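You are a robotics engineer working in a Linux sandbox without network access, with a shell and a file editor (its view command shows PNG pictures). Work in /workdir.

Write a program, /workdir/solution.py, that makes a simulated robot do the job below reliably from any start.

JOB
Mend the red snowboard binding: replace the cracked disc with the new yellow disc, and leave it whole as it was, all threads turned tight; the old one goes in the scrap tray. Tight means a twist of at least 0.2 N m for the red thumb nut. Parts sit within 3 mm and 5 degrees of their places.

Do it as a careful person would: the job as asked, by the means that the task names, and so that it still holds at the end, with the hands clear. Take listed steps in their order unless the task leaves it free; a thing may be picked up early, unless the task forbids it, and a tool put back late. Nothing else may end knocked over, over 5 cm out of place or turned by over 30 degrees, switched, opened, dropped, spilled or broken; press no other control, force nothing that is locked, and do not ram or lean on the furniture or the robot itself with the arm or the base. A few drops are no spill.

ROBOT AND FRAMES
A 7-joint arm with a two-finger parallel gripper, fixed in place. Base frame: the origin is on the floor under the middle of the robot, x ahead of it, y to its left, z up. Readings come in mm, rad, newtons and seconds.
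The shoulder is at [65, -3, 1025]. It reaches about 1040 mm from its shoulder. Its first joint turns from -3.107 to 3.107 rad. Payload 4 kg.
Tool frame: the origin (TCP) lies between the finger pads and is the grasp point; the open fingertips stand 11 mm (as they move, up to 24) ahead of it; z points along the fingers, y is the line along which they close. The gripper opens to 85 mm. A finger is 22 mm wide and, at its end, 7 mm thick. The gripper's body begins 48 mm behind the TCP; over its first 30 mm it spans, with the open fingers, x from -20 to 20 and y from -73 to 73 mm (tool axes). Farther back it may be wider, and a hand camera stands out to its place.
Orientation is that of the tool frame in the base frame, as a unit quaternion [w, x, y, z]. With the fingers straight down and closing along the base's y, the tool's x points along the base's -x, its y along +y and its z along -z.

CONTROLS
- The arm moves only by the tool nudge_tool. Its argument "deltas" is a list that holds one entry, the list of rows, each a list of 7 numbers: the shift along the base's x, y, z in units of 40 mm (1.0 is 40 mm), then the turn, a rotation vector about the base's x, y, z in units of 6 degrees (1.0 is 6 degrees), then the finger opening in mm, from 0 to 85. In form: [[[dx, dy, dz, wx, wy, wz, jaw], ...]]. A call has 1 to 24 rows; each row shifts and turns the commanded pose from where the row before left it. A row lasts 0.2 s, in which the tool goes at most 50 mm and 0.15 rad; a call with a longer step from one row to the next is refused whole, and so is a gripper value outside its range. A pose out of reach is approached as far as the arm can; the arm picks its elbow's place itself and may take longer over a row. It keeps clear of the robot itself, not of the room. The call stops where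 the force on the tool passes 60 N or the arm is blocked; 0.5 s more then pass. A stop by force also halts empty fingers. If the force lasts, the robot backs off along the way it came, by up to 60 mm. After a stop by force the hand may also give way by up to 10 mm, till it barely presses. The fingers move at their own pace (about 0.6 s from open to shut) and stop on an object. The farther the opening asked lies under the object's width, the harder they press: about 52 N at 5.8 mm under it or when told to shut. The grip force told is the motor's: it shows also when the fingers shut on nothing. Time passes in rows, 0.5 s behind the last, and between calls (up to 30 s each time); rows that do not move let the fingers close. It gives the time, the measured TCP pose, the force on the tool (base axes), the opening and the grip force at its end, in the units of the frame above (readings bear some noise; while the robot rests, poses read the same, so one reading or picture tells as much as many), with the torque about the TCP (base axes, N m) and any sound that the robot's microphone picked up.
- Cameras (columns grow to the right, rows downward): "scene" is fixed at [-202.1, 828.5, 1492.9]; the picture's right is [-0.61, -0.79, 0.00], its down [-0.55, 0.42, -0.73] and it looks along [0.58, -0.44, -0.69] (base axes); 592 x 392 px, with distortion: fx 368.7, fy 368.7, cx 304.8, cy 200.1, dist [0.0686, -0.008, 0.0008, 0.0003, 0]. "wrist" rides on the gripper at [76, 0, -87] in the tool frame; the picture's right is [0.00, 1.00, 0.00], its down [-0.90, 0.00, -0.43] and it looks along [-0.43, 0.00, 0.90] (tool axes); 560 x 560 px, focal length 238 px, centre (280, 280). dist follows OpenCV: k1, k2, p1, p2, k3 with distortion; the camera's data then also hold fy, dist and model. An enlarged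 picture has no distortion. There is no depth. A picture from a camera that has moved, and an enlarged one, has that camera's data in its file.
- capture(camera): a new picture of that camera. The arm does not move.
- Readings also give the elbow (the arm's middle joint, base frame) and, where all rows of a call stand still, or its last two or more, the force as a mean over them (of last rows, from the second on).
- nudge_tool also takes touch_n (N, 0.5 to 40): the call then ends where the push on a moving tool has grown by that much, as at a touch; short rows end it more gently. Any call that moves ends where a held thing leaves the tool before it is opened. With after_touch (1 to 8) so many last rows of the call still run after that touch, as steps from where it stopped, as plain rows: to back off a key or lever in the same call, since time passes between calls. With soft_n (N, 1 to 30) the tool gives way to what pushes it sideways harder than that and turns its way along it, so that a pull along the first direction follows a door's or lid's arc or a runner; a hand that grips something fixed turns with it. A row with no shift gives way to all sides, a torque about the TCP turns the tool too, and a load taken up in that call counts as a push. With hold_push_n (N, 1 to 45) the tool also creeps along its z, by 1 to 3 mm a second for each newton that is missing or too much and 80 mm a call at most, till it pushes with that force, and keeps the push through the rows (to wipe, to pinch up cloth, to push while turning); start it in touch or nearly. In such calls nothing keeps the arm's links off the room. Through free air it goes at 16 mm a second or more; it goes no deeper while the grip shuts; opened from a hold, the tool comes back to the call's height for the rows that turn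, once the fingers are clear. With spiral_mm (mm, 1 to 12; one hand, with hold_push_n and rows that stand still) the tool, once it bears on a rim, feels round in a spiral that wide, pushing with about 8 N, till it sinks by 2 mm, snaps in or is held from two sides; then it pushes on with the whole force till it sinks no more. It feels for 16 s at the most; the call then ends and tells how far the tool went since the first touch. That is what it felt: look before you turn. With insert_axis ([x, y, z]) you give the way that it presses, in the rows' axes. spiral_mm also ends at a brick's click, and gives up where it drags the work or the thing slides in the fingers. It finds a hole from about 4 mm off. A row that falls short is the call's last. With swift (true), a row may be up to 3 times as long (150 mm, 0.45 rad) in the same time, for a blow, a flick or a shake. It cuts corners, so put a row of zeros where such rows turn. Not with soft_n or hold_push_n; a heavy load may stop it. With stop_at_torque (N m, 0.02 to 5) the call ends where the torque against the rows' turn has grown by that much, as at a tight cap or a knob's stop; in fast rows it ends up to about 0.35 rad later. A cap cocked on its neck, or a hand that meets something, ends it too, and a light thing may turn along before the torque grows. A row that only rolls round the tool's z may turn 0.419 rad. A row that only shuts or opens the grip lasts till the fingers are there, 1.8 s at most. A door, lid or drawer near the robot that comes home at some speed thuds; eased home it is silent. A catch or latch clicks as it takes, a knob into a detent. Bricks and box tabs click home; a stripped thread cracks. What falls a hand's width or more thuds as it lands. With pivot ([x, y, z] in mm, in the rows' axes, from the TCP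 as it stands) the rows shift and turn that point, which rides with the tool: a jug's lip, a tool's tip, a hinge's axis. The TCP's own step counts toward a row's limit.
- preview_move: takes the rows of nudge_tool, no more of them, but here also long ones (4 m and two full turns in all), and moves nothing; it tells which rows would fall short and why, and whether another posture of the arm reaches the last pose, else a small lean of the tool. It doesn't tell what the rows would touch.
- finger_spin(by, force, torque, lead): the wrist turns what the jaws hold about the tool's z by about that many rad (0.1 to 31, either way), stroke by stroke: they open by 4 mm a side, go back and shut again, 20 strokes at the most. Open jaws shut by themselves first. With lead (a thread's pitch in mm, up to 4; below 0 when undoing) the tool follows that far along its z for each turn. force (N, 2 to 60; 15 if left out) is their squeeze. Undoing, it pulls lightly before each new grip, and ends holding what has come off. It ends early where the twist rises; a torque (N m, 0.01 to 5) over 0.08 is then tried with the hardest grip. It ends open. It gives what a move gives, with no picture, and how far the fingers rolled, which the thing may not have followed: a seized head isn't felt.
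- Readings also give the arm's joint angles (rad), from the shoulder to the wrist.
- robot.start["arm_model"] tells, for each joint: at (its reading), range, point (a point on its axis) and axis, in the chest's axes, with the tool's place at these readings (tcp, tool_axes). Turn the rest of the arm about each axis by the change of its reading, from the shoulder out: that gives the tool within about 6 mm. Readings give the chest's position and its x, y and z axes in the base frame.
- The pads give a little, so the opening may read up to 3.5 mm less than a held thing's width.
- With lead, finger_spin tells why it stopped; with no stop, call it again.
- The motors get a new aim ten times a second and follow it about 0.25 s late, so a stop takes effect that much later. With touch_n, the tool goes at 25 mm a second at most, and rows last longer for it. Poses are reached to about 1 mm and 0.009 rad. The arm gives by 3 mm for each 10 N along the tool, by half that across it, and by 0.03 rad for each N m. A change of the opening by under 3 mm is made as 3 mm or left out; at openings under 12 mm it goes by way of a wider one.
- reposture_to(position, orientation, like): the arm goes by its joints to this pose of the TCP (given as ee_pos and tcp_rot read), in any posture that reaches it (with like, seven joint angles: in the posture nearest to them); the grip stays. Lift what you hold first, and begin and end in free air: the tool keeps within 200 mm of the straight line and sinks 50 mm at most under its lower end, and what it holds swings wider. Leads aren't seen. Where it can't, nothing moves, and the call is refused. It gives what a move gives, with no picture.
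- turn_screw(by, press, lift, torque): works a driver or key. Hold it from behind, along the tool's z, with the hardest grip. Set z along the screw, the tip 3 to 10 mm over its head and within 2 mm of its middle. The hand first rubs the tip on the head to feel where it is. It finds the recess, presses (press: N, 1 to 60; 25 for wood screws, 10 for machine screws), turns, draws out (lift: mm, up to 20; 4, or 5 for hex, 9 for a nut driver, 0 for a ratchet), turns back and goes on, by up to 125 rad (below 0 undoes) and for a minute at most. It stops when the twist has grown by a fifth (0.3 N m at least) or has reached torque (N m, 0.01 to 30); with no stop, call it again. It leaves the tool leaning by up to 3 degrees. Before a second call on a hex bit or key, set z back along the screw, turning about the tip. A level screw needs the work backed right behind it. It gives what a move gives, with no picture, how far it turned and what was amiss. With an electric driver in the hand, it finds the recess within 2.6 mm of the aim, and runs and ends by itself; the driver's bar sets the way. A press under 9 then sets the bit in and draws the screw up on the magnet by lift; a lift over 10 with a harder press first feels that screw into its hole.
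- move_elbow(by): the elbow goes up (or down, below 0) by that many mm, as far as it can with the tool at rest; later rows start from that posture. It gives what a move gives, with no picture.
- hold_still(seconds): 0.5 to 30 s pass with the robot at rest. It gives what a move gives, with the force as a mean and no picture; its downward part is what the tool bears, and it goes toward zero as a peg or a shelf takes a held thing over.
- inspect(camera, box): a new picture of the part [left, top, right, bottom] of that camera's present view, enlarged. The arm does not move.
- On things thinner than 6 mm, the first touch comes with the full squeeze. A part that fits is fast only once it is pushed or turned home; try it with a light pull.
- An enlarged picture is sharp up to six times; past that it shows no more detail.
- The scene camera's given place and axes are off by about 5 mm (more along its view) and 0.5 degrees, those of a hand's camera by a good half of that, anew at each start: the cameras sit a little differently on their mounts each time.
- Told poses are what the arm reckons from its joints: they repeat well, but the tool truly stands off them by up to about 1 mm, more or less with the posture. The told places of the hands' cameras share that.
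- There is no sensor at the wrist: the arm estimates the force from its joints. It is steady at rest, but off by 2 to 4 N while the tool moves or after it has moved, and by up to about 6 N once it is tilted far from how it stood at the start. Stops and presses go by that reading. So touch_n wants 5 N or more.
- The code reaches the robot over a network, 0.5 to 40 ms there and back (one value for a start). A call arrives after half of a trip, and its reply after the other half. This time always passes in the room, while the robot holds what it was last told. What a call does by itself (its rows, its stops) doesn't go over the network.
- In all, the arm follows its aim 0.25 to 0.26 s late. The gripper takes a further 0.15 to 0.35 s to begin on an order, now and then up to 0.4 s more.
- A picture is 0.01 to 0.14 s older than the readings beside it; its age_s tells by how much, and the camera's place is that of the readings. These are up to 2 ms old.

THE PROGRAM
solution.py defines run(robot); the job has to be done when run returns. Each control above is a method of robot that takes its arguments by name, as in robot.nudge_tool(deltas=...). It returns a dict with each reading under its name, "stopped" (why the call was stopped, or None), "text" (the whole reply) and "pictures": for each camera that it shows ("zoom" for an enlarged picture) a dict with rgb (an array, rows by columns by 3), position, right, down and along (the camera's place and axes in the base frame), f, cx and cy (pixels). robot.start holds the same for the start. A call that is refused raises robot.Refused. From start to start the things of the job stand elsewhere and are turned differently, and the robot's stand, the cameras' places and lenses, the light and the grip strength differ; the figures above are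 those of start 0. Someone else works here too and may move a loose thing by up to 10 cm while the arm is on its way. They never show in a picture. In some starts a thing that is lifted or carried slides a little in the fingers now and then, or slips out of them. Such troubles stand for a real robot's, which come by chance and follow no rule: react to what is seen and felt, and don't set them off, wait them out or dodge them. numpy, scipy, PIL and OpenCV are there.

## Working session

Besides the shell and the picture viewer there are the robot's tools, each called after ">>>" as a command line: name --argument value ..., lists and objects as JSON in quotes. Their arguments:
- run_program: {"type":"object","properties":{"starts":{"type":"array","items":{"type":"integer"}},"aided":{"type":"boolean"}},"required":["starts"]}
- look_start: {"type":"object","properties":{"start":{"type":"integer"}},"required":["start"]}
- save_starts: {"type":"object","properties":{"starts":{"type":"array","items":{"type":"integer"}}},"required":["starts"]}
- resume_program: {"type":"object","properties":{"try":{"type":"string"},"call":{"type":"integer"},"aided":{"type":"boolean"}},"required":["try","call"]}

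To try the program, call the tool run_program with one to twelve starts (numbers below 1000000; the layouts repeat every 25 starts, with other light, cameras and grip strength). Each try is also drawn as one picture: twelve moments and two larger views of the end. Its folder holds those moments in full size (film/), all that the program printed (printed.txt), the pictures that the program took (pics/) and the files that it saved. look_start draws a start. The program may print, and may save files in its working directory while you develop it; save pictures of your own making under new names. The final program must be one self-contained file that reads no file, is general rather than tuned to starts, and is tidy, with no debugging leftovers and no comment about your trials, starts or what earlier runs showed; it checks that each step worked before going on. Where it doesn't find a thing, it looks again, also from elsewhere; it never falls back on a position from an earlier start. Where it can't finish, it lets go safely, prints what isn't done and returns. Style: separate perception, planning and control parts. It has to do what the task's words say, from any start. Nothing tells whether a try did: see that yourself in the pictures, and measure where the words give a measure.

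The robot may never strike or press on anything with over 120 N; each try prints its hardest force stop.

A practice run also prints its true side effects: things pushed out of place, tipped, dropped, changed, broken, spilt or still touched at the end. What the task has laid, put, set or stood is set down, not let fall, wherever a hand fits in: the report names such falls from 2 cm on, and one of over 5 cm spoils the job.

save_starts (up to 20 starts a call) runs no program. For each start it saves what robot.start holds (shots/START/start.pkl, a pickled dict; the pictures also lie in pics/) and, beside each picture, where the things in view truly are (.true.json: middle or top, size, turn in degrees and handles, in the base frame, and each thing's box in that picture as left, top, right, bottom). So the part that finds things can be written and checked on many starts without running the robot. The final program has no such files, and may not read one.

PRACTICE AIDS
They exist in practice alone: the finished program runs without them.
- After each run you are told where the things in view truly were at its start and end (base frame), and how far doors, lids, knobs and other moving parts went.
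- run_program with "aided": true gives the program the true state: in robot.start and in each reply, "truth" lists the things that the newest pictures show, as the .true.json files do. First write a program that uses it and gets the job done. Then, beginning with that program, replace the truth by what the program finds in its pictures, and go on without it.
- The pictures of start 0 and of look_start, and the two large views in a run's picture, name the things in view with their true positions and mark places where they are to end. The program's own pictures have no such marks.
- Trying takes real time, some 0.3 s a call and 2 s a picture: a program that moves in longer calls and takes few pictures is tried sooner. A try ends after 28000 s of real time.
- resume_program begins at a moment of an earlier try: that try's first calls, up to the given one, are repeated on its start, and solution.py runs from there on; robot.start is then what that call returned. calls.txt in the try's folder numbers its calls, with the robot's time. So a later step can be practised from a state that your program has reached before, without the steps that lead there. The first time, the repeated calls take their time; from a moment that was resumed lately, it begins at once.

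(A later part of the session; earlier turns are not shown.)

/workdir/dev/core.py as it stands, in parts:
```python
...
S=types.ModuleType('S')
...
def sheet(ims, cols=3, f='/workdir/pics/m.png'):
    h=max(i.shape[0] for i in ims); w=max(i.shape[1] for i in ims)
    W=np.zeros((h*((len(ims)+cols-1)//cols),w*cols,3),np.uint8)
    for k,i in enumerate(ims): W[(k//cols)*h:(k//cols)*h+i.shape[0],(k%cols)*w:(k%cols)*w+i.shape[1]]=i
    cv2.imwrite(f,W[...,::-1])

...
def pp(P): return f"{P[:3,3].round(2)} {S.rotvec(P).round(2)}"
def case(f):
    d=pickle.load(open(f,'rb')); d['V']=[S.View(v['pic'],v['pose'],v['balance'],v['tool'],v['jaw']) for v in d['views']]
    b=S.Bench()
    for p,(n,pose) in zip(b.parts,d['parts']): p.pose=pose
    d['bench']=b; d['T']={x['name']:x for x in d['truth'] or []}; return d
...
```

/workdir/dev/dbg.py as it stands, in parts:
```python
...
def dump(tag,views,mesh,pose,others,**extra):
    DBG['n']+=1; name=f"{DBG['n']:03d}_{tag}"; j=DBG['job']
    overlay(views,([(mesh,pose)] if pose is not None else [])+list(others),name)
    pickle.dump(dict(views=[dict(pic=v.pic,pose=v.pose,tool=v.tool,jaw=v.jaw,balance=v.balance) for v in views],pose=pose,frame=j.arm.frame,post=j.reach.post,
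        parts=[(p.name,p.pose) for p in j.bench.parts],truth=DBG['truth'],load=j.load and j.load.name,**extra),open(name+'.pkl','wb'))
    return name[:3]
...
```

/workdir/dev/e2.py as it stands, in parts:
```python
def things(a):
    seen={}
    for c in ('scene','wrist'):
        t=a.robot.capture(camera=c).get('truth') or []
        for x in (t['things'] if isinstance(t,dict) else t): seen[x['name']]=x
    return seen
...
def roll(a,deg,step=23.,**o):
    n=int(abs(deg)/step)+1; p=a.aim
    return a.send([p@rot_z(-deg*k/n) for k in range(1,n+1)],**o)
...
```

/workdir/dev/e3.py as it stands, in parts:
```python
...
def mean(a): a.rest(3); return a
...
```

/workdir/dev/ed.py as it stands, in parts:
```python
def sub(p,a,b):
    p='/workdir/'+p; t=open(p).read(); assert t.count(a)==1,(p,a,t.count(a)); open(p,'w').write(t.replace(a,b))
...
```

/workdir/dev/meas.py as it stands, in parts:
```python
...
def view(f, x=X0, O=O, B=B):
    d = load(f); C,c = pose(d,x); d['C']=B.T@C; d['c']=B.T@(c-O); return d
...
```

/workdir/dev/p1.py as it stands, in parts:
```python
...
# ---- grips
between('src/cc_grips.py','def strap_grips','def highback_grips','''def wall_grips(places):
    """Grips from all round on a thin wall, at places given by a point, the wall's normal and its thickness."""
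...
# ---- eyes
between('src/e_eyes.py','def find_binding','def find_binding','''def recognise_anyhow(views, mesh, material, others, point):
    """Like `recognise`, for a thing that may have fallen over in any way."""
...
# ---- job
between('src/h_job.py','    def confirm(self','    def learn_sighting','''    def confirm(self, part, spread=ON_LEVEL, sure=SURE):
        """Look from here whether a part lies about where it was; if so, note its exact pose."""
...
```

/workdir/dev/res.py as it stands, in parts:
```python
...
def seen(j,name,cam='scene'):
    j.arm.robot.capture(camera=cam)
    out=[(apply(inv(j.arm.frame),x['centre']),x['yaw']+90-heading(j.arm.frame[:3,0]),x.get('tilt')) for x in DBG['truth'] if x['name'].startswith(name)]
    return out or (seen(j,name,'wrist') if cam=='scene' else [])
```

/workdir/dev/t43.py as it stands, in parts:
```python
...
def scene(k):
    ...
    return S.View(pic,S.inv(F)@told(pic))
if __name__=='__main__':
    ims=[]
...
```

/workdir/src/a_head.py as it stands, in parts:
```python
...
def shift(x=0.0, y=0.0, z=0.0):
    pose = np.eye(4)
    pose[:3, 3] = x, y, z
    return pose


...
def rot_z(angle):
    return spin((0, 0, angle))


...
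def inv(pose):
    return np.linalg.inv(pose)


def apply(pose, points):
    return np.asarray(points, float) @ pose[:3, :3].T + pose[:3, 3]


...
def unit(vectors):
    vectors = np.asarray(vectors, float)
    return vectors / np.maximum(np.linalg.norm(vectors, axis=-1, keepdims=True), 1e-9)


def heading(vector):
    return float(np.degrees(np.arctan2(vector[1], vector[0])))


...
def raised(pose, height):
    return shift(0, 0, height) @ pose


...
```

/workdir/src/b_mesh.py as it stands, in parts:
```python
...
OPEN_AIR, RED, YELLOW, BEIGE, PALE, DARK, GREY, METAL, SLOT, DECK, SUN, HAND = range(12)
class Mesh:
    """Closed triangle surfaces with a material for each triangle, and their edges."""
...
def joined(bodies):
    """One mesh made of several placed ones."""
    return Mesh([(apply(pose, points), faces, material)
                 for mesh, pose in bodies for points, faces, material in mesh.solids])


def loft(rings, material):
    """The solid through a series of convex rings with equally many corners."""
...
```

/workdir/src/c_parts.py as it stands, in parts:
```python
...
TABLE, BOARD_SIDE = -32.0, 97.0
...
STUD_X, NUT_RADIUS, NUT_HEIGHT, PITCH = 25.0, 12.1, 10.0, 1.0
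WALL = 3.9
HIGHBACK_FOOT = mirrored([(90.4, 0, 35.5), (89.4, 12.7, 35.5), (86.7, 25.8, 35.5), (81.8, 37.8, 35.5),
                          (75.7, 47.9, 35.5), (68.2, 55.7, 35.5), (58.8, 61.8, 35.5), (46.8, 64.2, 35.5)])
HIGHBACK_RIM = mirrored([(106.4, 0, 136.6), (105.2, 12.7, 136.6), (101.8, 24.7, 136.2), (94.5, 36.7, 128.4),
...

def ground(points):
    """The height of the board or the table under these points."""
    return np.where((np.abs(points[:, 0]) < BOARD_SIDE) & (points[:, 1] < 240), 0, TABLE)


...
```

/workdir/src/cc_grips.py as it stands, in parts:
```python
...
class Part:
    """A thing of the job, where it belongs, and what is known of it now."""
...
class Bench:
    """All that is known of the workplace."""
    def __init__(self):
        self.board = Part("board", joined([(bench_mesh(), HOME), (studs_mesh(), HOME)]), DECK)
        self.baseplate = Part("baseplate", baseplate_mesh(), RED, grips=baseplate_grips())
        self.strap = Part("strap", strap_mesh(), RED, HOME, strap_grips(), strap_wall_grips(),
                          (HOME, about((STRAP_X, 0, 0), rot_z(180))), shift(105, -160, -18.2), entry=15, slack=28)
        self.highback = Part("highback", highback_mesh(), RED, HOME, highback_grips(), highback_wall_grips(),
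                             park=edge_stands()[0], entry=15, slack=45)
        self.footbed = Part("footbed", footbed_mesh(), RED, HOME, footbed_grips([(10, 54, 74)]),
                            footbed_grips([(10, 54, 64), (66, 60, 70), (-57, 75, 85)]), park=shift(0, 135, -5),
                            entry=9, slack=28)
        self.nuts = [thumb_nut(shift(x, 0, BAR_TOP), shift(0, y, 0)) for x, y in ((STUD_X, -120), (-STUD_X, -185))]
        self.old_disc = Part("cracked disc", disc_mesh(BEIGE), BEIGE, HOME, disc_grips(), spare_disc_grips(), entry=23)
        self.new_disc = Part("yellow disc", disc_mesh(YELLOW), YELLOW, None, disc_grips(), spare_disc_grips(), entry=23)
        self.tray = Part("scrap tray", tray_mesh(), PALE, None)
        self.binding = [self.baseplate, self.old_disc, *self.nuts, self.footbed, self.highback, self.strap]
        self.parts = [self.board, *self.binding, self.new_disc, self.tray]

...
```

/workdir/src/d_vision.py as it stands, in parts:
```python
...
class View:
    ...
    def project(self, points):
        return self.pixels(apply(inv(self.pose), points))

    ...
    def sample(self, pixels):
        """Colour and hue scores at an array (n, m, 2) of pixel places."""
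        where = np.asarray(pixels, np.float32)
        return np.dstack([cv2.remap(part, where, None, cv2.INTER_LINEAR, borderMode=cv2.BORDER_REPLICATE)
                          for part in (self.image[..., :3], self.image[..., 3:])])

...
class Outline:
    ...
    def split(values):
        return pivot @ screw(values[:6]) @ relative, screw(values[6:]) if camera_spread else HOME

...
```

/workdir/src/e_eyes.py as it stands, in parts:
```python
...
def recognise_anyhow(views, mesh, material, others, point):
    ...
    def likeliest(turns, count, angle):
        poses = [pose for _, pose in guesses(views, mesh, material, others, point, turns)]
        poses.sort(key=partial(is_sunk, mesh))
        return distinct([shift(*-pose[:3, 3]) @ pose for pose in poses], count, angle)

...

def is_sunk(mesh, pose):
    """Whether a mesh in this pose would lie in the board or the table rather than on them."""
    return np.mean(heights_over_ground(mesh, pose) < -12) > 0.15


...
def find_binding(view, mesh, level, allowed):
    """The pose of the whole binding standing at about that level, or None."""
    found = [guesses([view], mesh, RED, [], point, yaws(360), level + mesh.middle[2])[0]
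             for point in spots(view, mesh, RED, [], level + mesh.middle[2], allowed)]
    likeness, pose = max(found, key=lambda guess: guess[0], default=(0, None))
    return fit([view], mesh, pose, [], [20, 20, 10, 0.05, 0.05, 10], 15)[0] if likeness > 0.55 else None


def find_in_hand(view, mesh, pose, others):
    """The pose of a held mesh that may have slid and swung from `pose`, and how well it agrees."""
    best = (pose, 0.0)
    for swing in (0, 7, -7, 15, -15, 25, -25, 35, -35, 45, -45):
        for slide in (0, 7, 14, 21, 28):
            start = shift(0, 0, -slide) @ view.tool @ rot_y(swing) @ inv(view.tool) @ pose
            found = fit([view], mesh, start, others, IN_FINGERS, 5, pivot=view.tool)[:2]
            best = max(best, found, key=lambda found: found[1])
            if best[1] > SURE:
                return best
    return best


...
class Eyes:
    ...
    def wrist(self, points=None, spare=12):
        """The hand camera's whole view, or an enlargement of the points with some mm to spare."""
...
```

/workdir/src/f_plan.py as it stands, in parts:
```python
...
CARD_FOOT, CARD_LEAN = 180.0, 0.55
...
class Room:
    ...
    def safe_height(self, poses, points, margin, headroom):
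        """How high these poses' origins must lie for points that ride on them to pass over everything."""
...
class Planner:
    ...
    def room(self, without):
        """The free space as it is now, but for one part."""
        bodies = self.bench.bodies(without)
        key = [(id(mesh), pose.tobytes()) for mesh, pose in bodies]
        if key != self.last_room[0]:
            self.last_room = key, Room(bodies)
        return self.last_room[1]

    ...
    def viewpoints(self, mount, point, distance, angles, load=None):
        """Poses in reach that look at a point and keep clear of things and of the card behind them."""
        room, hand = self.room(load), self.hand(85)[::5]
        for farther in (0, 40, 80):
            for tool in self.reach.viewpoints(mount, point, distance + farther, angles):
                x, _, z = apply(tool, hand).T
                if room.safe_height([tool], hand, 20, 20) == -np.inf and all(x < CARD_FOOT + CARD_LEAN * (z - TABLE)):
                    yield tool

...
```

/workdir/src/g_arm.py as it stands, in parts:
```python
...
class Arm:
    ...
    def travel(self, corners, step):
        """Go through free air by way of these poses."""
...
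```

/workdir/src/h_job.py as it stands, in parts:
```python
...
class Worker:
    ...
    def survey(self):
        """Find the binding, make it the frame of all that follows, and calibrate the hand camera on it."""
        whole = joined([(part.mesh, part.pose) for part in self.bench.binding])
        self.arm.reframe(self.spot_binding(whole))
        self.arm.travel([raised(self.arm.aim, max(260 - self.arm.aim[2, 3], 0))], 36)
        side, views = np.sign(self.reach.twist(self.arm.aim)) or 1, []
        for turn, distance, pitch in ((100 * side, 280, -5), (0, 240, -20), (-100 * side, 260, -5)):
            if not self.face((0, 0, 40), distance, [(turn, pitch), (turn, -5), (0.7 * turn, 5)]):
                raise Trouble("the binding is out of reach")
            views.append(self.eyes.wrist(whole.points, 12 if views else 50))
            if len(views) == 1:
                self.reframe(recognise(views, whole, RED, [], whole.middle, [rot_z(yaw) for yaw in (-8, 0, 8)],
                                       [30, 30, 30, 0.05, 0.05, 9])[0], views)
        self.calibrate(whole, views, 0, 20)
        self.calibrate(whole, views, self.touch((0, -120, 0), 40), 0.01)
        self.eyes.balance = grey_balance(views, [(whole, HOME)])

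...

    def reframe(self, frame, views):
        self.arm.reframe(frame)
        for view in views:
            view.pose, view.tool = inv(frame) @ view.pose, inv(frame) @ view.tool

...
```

View /workdir/pics/m.png

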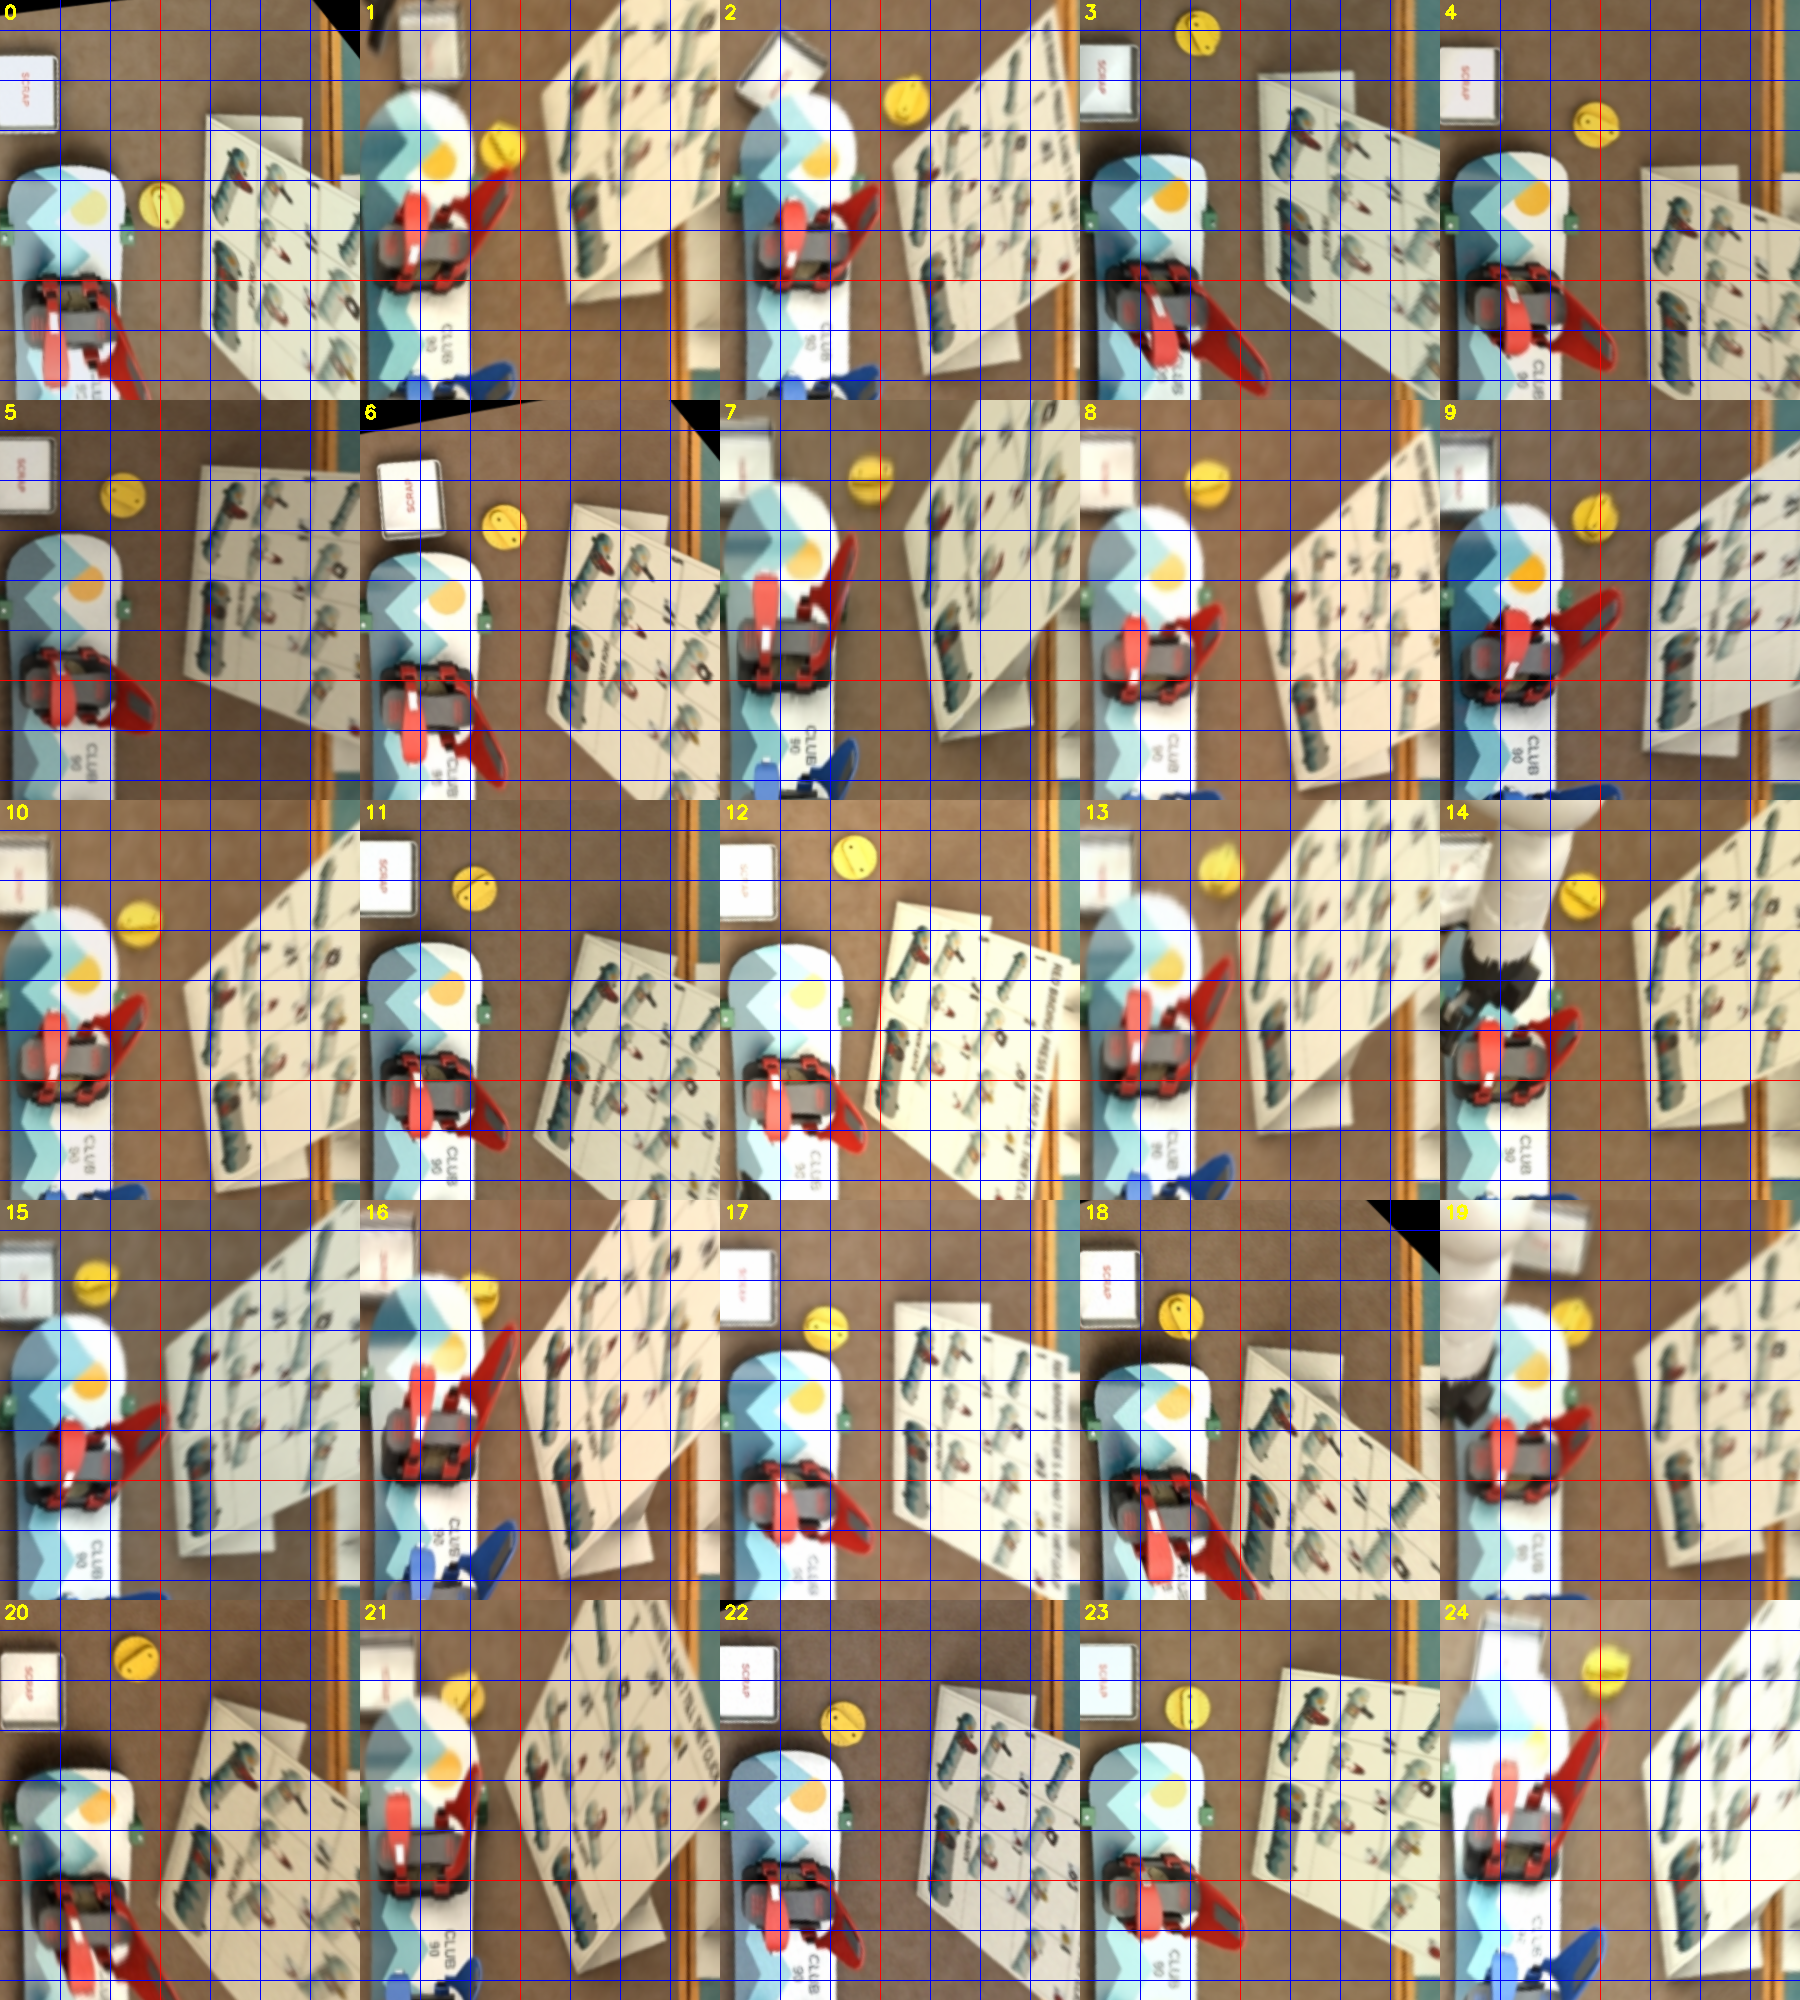

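```bash
cd /workdir/dev; cat > t44.py <<'P'
from core import *
from t43 import scene
import time
def find_card(view,back=130,high=266,half=210):
    corners=np.array([(0, half, 0), (0, -half, 0), (back, -half, high), (back, half, high)],float)
    rim=np.linspace(corners,np.roll(corners,1,0),14)[1:-1]
    inward=S.unit(np.roll(corners,-1,0)-corners)*9
    places=np.stack(np.meshgrid(np.arange(120,400,8),np.arange(-150,350,8),[S.TABLE]),-1).reshape(-1,1,3)
    found=[]
    for yaw in range(-30,31,2):
        inner,outer=(np.log(view.sample(view.project(places+S.apply(S.rot_z(yaw),points.reshape(-1,3))))[...,:3].mean(2)+10) for points in (rim+inward,rim-inward))
        steps=np.clip((inner-outer)/.3,-1,1).mean(1)
        found.append((steps.max(),S.shift(*places[steps.argmax(),0])@S.rot_z(yaw)))
    return max(found,key=lambda f:f[0])+(corners,)
if __name__=='__main__':
    ims=[]
    for k in range(25):
        v=scene(k); t=time.time(); s,P,c=find_card(v)
        im=np.ascontiguousarray(v.image[...,:3].clip(0,255).astype(np.uint8)); px=v.project(S.apply(P,c))
        cv2.polylines(im,[px.round().astype(np.int32)],True,(255,0,255),1)
        m=np.clip(px.mean(0).astype(int)-(130,115),0,(592-260,392-230)); im=im[m[1]:m[1]+230,m[0]:m[0]+260].copy()
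        cv2.putText(im,f'{k} {s:.2f}',(4,18),0,.6,(255,255,0),2); ims.append(im); print(k,round(s,2),pp(P),round(time.time()-t,1))
    sheet(ims,5)
P
python3 t44.py; cd ..; python3 - <<'P'
import cv2,numpy as np,glob
ds=sorted(glob.glob('runs/038_start*'))+sorted(glob.glob('runs/036_start*'))
ims=[]
for d in ds:
    f=sorted(glob.glob(d+'/film/*.png')); a,b=(cv2.resize(cv2.imread(x),(222,147),interpolation=cv2.INTER_AREA) for x in (f[0],f[-1]))
    ims.append(cv2.putText(np.hstack([a,b]),d[5:],(4,14),0,.5,(0,255,255),1))
ims+=[ims[0]*0]*(-len(ims)%4)
cv2.imwrite('pics/m2.png',np.vstack([np.hstack(ims[r:r+4]) for r in range(0,len(ims),4)]))
P
```

```text
0 0.71 [296. 122. -32.] [ 0.  0. -2.] 1.3
1 0.79 [280. 170. -32.] [0. 0. 6.] 1.2
2 0.79 [248.  10. -32.] [0. 0. 8.] 1.1
3 0.96 [248. 202. -32.] [0. 0. 2.] 1.6
4 0.77 [280.  18. -32.] [0. 0. 2.] 1.6
5 0.84 [272. 218. -32.] [ 0.  0. -6.] 1.5
6 0.79 [288. 146. -32.] [ 0.  0. -8.] 1.4
7 0.7 [288.  82. -32.] [ 0.  0. 10.] 1.4
8 0.69 [272. -30. -32.] [ 0.  0. 12.] 1.3
9 0.94 [304.  66. -32.] [ 0.  0. -4.] 1.3
10 0.84 [288. -14. -32.] [0. 0. 8.] 1.1
11 0.78 [272.  98. -32.] [  0.   0. -14.] 1.4
12 0.7 [192. 162. -32.] [ 0.  0. -8.] 1.5
13 0.69 [224. 106. -32.] [0. 0. 6.] 1.4
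14 0.74 [272.  98. -32.] [0. 0. 4.] 1.4
15 0.83 [232.  50. -32.] [0. 0. 4.] 1.4
16 0.75 [248.  10. -32.] [ 0.  0. 12.] 1.3
17 0.73 [224. 154. -32.] [0. 0. 0.] 1.3
18 0.77 [208.  58. -32.] [ 0.  0. -6.] 1.6
19 0.84 [296.  26. -32.] [ 0.  0. 10.] 1.4
20 0.79 [256. 154. -32.] [  0.   0. -16.] 1.3
21 0.87 [248.  10. -32.] [ 0.  0. 20.] 1.2
22 0.8 [288. 186. -32.] [ 0.  0. -6.] 1.4
23 0.86 [256. 210. -32.] [ 0.  0. -8.] 1.2
24 0.69 [312.  10. -32.] [0. 0. 8.] 1.2
```

View /workdir/pics/m.png

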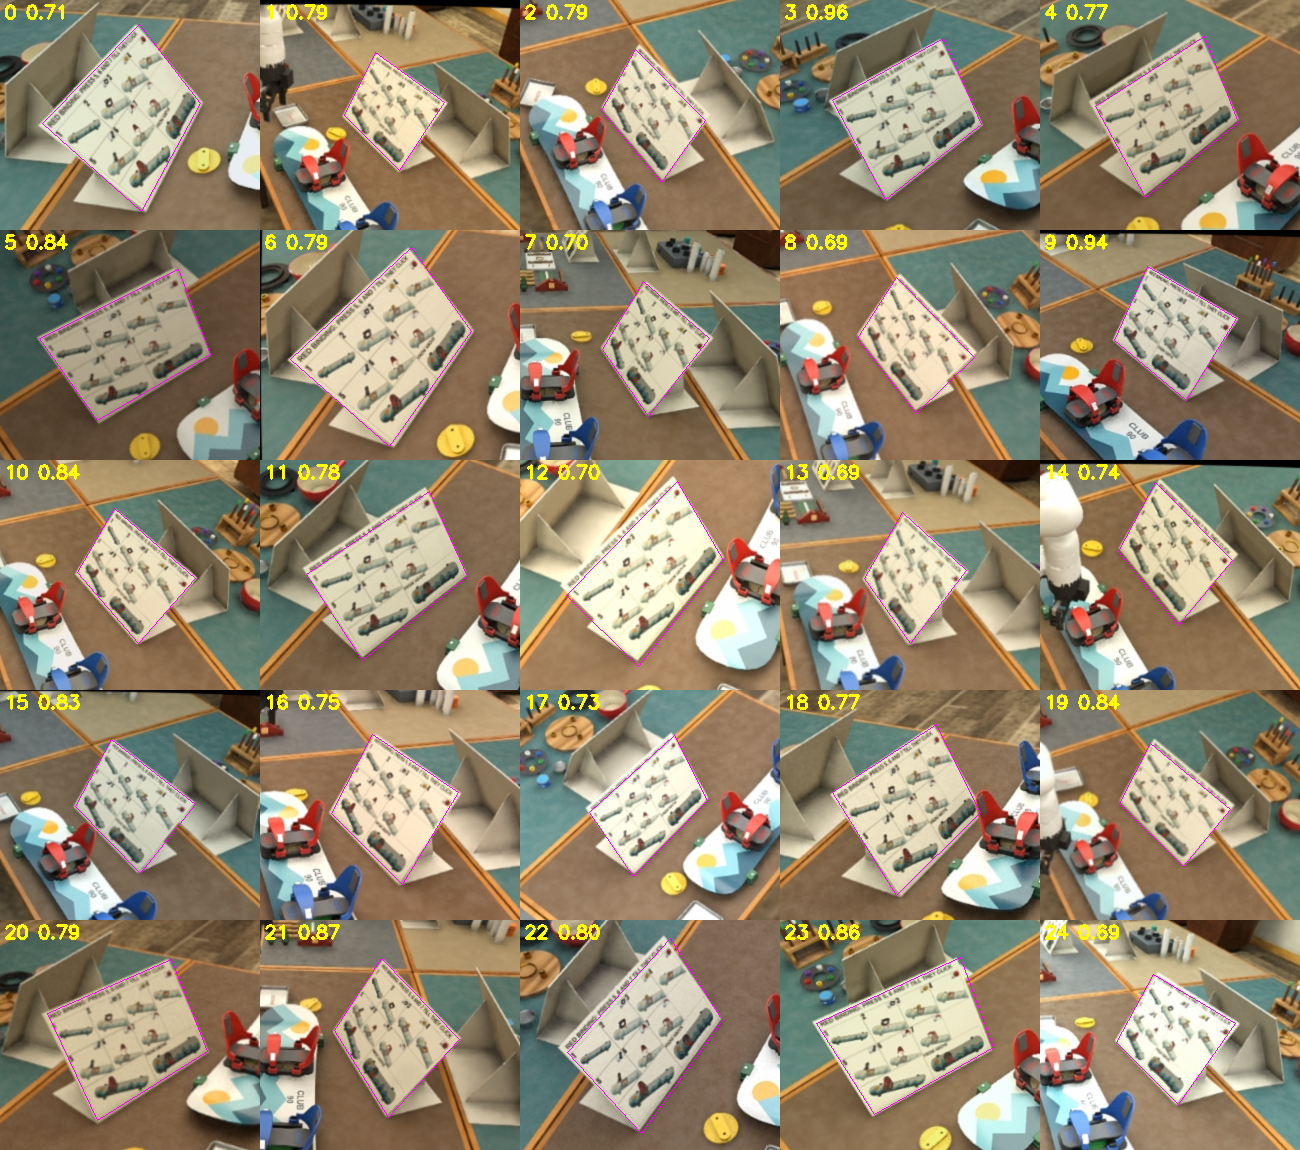

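View /workdir/pics/m2.png

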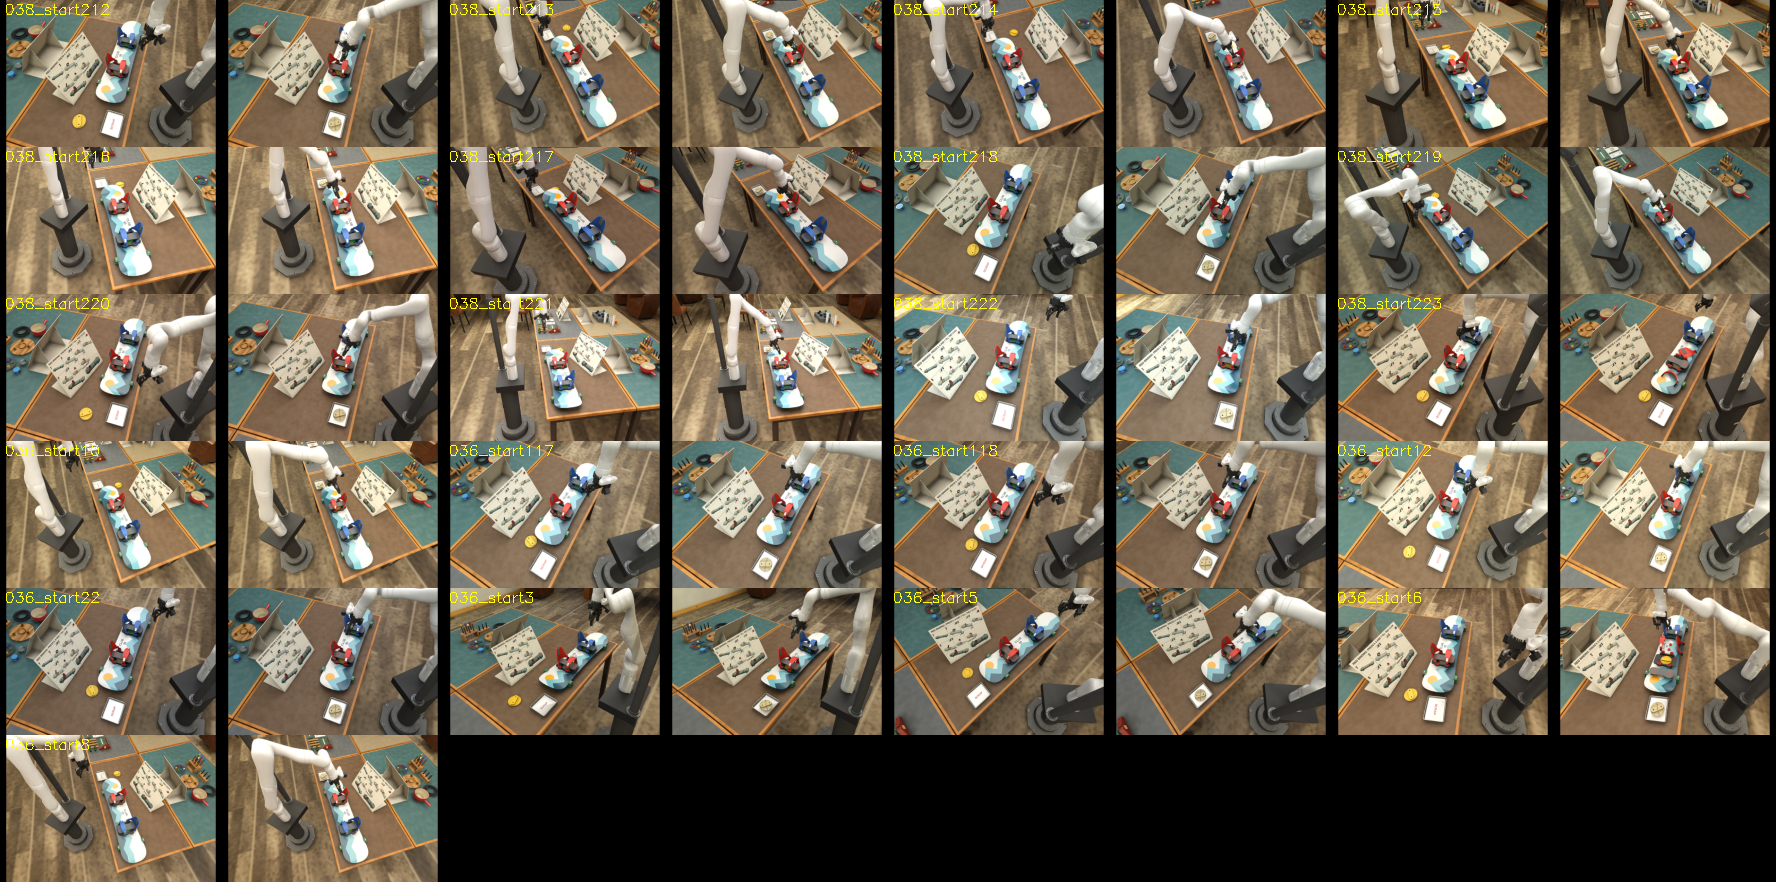

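```bash
cd /workdir/dev; cat > t45.py <<'P'
from core import *
from t43 import scene
from t44 import find_card
from scipy.optimize import minimize
out=[]
for k in (0,3,5,6,9,12,17,21,24):
    v=scene(k); s,P,c=find_card(v)
    def f(q):
        x,y,yaw,back,high,half=q
        corners=np.array([(0, half, 0), (0, -half, 0), (back, -half, high), (back, half, high)],float)
        rim=np.linspace(corners,np.roll(corners,1,0),40)[2:-2]; inward=S.unit(np.roll(corners,-1,0)-corners)*4
        a,b=(np.log(v.sample(v.project(S.apply(S.shift(x,y,-32)@S.rot_z(yaw/3),p)))[...,:3].mean(2)+10) for p in (rim+inward,rim-inward))
        return -np.clip(a-b,-.6,.6).mean()
    q0=np.array([*P[:2,3],3*S.heading(P[:3,0]),130,266,210])
    r=minimize(f,q0,method='Nelder-Mead',options=dict(initial_simplex=np.vstack([q0,q0+5*np.eye(6)]),maxfev=1500))
    print(k,(r.x-q0)[:3].round(1),r.x[3:].round(1),round(r.fun,2)); out.append(r.x[3:])
print(np.median(out,0))
P
python3 t45.py; grep -n "CARD\|SUN" ../src/*.py
```

```text
0 [-10.1  -5.2   2.8] [152.8 263.  215.1] -0.49
3 [-5.2 -1.8 -1. ] [152.3 260.9 210.5] -0.53
5 [-8.8  2.5  2.9] [144.6 268.8 210.1] -0.56
6 [-10.8  -1.3   2.1] [151.  263.  211.5] -0.5
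9 [-7.8  3.6  1.5] [150.4 261.7 210.3] -0.5
12 [  7.6 -11.   -4.1] [138.9 245.2 211.1] -0.41
17 [ 2.4 -8.  -1.1] [141.2 242.7 212. ] -0.39
21 [-8.6 -1.   2.3] [148.6 261.6 208.2] -0.47
24 [-5.2  8.6 -4.2] [154.8 265.8 216.8] -0.39
[150.35 261.73 211.06]
../src/b_mesh.py:3:OPEN_AIR, RED, YELLOW, BEIGE, PALE, DARK, GREY, METAL, SLOT, DECK, SUN, HAND = range(12)
../src/b_mesh.py:32:        for a, b, c in self.points[self.faces[self.materials != SUN]]:
../src/c_parts.py:93:              prism(circle(0, 38), -1, 0.3, SUN, shift(44, 190, 3.5) @ rot_x(5.3))]
../src/d_vision.py:235:    known = np.isin(chart, (material, HAND, SUN, DECK if material == PALE else SUN))
../src/f_plan.py:7:CARD_FOOT, CARD_LEAN = 180.0, 0.55
../src/f_plan.py:176:                if room.safe_height([tool], hand, 20, 20) == -np.inf and all(x < CARD_FOOT + CARD_LEAN * (z - TABLE)):
```

```bash
cd /workdir/dev; python3 - <<'P'
from ed import sub, between
sub('src/b_mesh.py','SLOT, DECK, SUN, HAND = range(12)','SLOT, DECK, SUN, HAND, PRINT = range(13)')
sub('src/c_parts.py','''def ground(points):''','''def card_mesh(spare=15):
    """The instruction card on its easel, with some mm to spare."""
    face = CARD_FACE + spare * np.array([(-1, 1, 0), (-1, -1, 0), (-0.5, -1, 1), (-0.5, 1, 1)])
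    return Mesh([loft([face, face + (2 * spare, 0, 0)], PRINT)])


def ground(points):''')
sub('src/c_parts.py','''WALL = 3.9
''','''WALL = 3.9
CARD_FACE = np.array([(0, 211, 0), (0, -211, 0), (150, -211, 260), (150, 211, 260)], float)
''')
sub('src/cc_grips.py','''        self.binding = [''','''        self.card = Part("instruction card", card_mesh(), PRINT, None)
        self.binding = [''')
sub('src/cc_grips.py','self.new_disc, self.tray]','self.new_disc, self.tray, self.card]')
sub('src/d_vision.py','(material, HAND, SUN, DECK if material == PALE else SUN)','(material, HAND, SUN, PRINT, DECK if material == PALE else SUN)')
sub('src/e_eyes.py','''        poses.sort(key=partial(is_sunk, mesh))''','''        poses.sort(key=partial(is_sunk, mesh, depth=25))''')
sub('src/e_eyes.py','''def is_sunk(mesh, pose):''','''def is_sunk(mesh, pose, depth=12):''')
sub('src/e_eyes.py','(mesh, pose) < -12) > 0.15','(mesh, pose) < -depth) > 0.15')
sub('src/e_eyes.py','''def find_in_hand(''','''def find_card(view):
    """The pose behind the board in which the card's face is brightest against what lies round it, or None."""
    rim = np.linspace(CARD_FACE, np.roll(CARD_FACE, 1, axis=0), 14)[1:-1]
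    inward = 8 * unit(np.roll(CARD_FACE, -1, axis=0) - CARD_FACE)
    places = np.stack(np.meshgrid(np.arange(110, 420, 6), np.arange(-200, 400, 8), [TABLE]), -1).reshape(-1, 1, 3)
    found = []
    for yaw in range(-40, 41, 2):
        inner, outer = (view.sample(view.project(places + apply(rot_z(yaw), points).reshape(-1, 3)))[..., :3].mean(2)
                        for points in (rim + inward, rim - inward))
        contrast = np.clip(np.log((inner + 10) / (outer + 10)) / 0.3, -1, 1).mean(1)
        found.append((contrast.max(), shift(*places[contrast.argmax(), 0]) @ rot_z(yaw)))
    contrast, pose = max(found, key=lambda guess: guess[0])
    return pose if contrast > 0.55 else None


def find_in_hand(''')
sub('src/f_plan.py','CARD_FOOT, CARD_LEAN = 180.0, 0.55\n','')
sub('src/f_plan.py','''keep clear of things and of the card behind them."""''','''keep clear of things."""''')
sub('src/f_plan.py','''                x, _, z = apply(tool, hand).T
                if room.safe_height([tool], hand, 20, 20) == -np.inf and all(x < CARD_FOOT + CARD_LEAN * (z - TABLE)):
''','''                if room.safe_height([tool], hand, 20, 20) == -np.inf:
''')
sub('src/h_job.py','''        self.arm.travel([raised(self.arm.aim, max(260 - self.arm.aim[2, 3], 0))], 36)
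''','''        self.spot_card()
        self.arm.travel([raised(self.arm.aim, max(260 - self.arm.aim[2, 3], 0))], 36)
''')
sub('src/h_job.py','''            views.append(self.eyes.wrist(whole.points, 12 if views else 50))
''','''            self.spot_card()
            views.append(self.eyes.wrist(whole.points, 12 if views else 50))
''')
sub('src/h_job.py','''    def reframe(self, frame, views):''','''    def spot_card(self):
        """Look for the instruction card, of which the hand has to keep clear, unless it has been seen."""
        if self.bench.card.pose is None:
            self.bench.card.pose = find_card(self.eyes.scene())

    def reframe(self, frame, views):''')
P
cat > t46.py <<'P'
# card detection on the scene pictures of earlier runs, in the frame that the program itself finds
from core import *
import time,json,os
from t43 import scene
src=open('/workdir/src/e_eyes.py').read(); i=src.index('def find_card'); j=src.index('def find_in_hand')
exec(src[i:j].replace('def find_card','def card2').replace('return pose if contrast > 0.55 else None','return contrast,pose'),S.__dict__)
b=S.Bench(); whole=S.joined([(p.mesh,p.pose) for p in b.binding]); cards={}
for k in range(25):
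    v=scene(k); t=time.time(); s,P=S.card2(v); t=time.time()-t; cards[k]=P
    im=v.image.copy(); px=v.project(S.apply(P,S.CARD_FACE)); m=px.mean(0)
    cv2.fillPoly(im,[(m+(px-m)*1.12).round().astype(np.int32)],(110,85,65,0)) if 0 else None
    mask=np.zeros(im.shape[:2],np.uint8); cv2.fillPoly(mask,[(m+(px-m)*1.12).round().astype(np.int32)],1)
    v.image[...,:3]=cv2.inpaint(im[...,:3].clip(0,255).astype(np.uint8),mask,3,cv2.INPAINT_TELEA)
    print(k,round(s,2),pp(P),f'{t:.1f}s','| card painted out:',round(S.card2(v)[0],2))
pickle.dump(cards,open('/tmp/cards.pkl','wb'))
for f in sorted(glob.glob('/workdir/runs/038_start*/001_spots.pkl')+glob.glob('/workdir/runs/035_start*/001_spots.pkl')):
    d=case(f); v=d['V'][0]; F=S.find_binding(v,whole,770,lambda p:np.linalg.norm(p[...,:2]-d['post'][:2],axis=-1)<900)
    v.pose=S.inv(F)@v.pose; s,P=S.card2(v); k=int(f.split('start')[1].split('/')[0])%25
    print(f[14:27],round(s,2),pp(P),'layout',pp(cards[k]))
P
python3 t46.py
```

```text
0 0.97 [290. 120. -32.] [ 0.  0. -2.] 3.4s | card painted out: 0.34
1 0.95 [272. 168. -32.] [0. 0. 8.] 2.9s | card painted out: 0.27
2 0.79 [260.  24. -32.] [ 0.  0. 10.] 2.9s | card painted out: 0.44
3 0.97 [242. 200. -32.] [0. 0. 2.] 2.8s | card painted out: 0.25
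4 0.87 [296.   8. -32.] [0. 0. 2.] 2.8s | card painted out: 0.38
5 0.97 [266. 224. -32.] [ 0.  0. -6.] 3.0s | card painted out: 0.41
6 0.93 [284. 144. -32.] [ 0.  0. -8.] 3.0s | card painted out: 0.59
7 0.93 [284.  88. -32.] [ 0.  0. 10.] 2.8s | card painted out: 0.27
8 0.91 [278. -16. -32.] [ 0.  0. 12.] 2.8s | card painted out: 0.26
9 0.95 [296.  72. -32.] [ 0.  0. -4.] 2.7s | card painted out: 0.33
10 0.93 [278. -16. -32.] [0. 0. 8.] 2.6s | card painted out: 0.27
11 0.89 [278.  88. -32.] [  0.   0. -14.] 3.2s | card painted out: 0.31
12 0.82 [200. 152. -32.] [  0.   0. -10.] 3.0s | card painted out: 0.29
13 0.94 [218. 112. -32.] [0. 0. 6.] 2.5s | card painted out: 0.21
14 0.92 [284. 112. -32.] [0. 0. 6.] 2.9s | card painted out: 0.27
15 0.9 [224.  56. -32.] [0. 0. 4.] 3.2s | card painted out: 0.25
16 0.94 [242.  16. -32.] [ 0.  0. 12.] 2.6s | card painted out: 0.36
17 0.75 [230. 144. -32.] [0. 0. 0.] 3.0s | card painted out: 0.38
18 0.96 [200.  56. -32.] [ 0.  0. -6.] 2.9s | card painted out: 0.4
19 0.87 [308.  40. -32.] [ 0.  0. 10.] 2.8s | card painted out: 0.23
20 0.94 [254. 152. -32.] [  0.   0. -16.] 2.9s | card painted out: 0.35
21 0.97 [242.  16. -32.] [ 0.  0. 20.] 3.3s | card painted out: 0.26
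22 0.91 [296. 176. -32.] [ 0.  0. -6.] 3.2s | card painted out: 0.3
23 0.97 [254. 216. -32.] [ 0.  0. -8.] 3.0s | card painted out: 0.38
24 0.84 [314.  24. -32.] [0. 0. 8.] 2.8s | card painted out: 0.25
035_start1/00 0.91 [296. 160. -32.] [0. 0. 6.] layout [272. 168. -32.] [0. 0. 8.]
035_start10/0 0.92 [290.  -8. -32.] [ 0.  0. 10.] layout [278. -16. -32.] [0. 0. 8.]
035_start114/ 0.88 [308. 120. -32.] [0. 0. 6.] layout [284. 112. -32.] [0. 0. 6.]
035_start117/ 0.89 [236. 160. -32.] [ 0.  0. -2.] layout [230. 144. -32.] [0. 0. 0.]
035_start118/ 0.85 [188.  56. -32.] [ 0.  0. -8.] layout [200.  56. -32.] [ 0.  0. -6.]
035_start122/ 0.9 [296. 192. -32.] [ 0.  0. -6.] layout [296. 176. -32.] [ 0.  0. -6.]
035_start16/0 0.95 [242.   8. -32.] [ 0.  0. 12.] layout [242.  16. -32.] [ 0.  0. 12.]
035_start17/0 0.73 [236. 152. -32.] [0. 0. 0.] layout [230. 144. -32.] [0. 0. 0.]
035_start18/0 0.95 [194.  48. -32.] [ 0.  0. -6.] layout [200.  56. -32.] [ 0.  0. -6.]
035_start22/0 0.93 [296. 176. -32.] [ 0.  0. -6.] layout [296. 176. -32.] [ 0.  0. -6.]
035_start3/00 0.97 [248. 192. -32.] [0. 0. 2.] layout [242. 200. -32.] [0. 0. 2.]
035_start5/00 0.97 [272. 216. -32.] [ 0.  0. -6.] layout [266. 224. -32.] [ 0.  0. -6.]
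038_start212/ 0.81 [200. 144. -32.] [  0.   0. -10.] layout [200. 152. -32.] [  0.   0. -10.]
038_start213/ 0.9 [224. 112. -32.] [0. 0. 6.] layout [218. 112. -32.] [0. 0. 6.]
038_start214/ 0.95 [302. 120. -32.] [0. 0. 4.] layout [284. 112. -32.] [0. 0. 6.]
038_start215/ 0.96 [230.  80. -32.] [0. 0. 4.] layout [224.  56. -32.] [0. 0. 4.]
038_start216/ 0.92 [242.   8. -32.] [ 0.  0. 12.] layout [242.  16. -32.] [ 0.  0. 12.]
038_start217/ 0.93 [236. 160. -32.] [0. 0. 0.] layout [230. 144. -32.] [0. 0. 0.]
038_start218/ 0.73 [194.  56. -32.] [ 0.  0. -6.] layout [200.  56. -32.] [ 0.  0. -6.]
038_start219/ 0.92 [290.  32. -32.] [ 0.  0. 10.] layout [308.  40. -32.] [ 0.  0. 10.]
038_start220/ 0.8 [236. 160. -32.] [  0.   0. -16.] layout [254. 152. -32.] [  0.   0. -16.]
038_start221/ 0.92 [242.  24. -32.] [ 0.  0. 20.] layout [242.  16. -32.] [ 0.  0. 20.]
038_start222/ 0.96 [296. 176. -32.] [ 0.  0. -6.] layout [296. 176. -32.] [ 0.  0. -6.]
038_start223/ 0.87 [260. 208. -32.] [ 0.  0. -8.] layout [254. 216. -32.] [ 0.  0. -8.]
```

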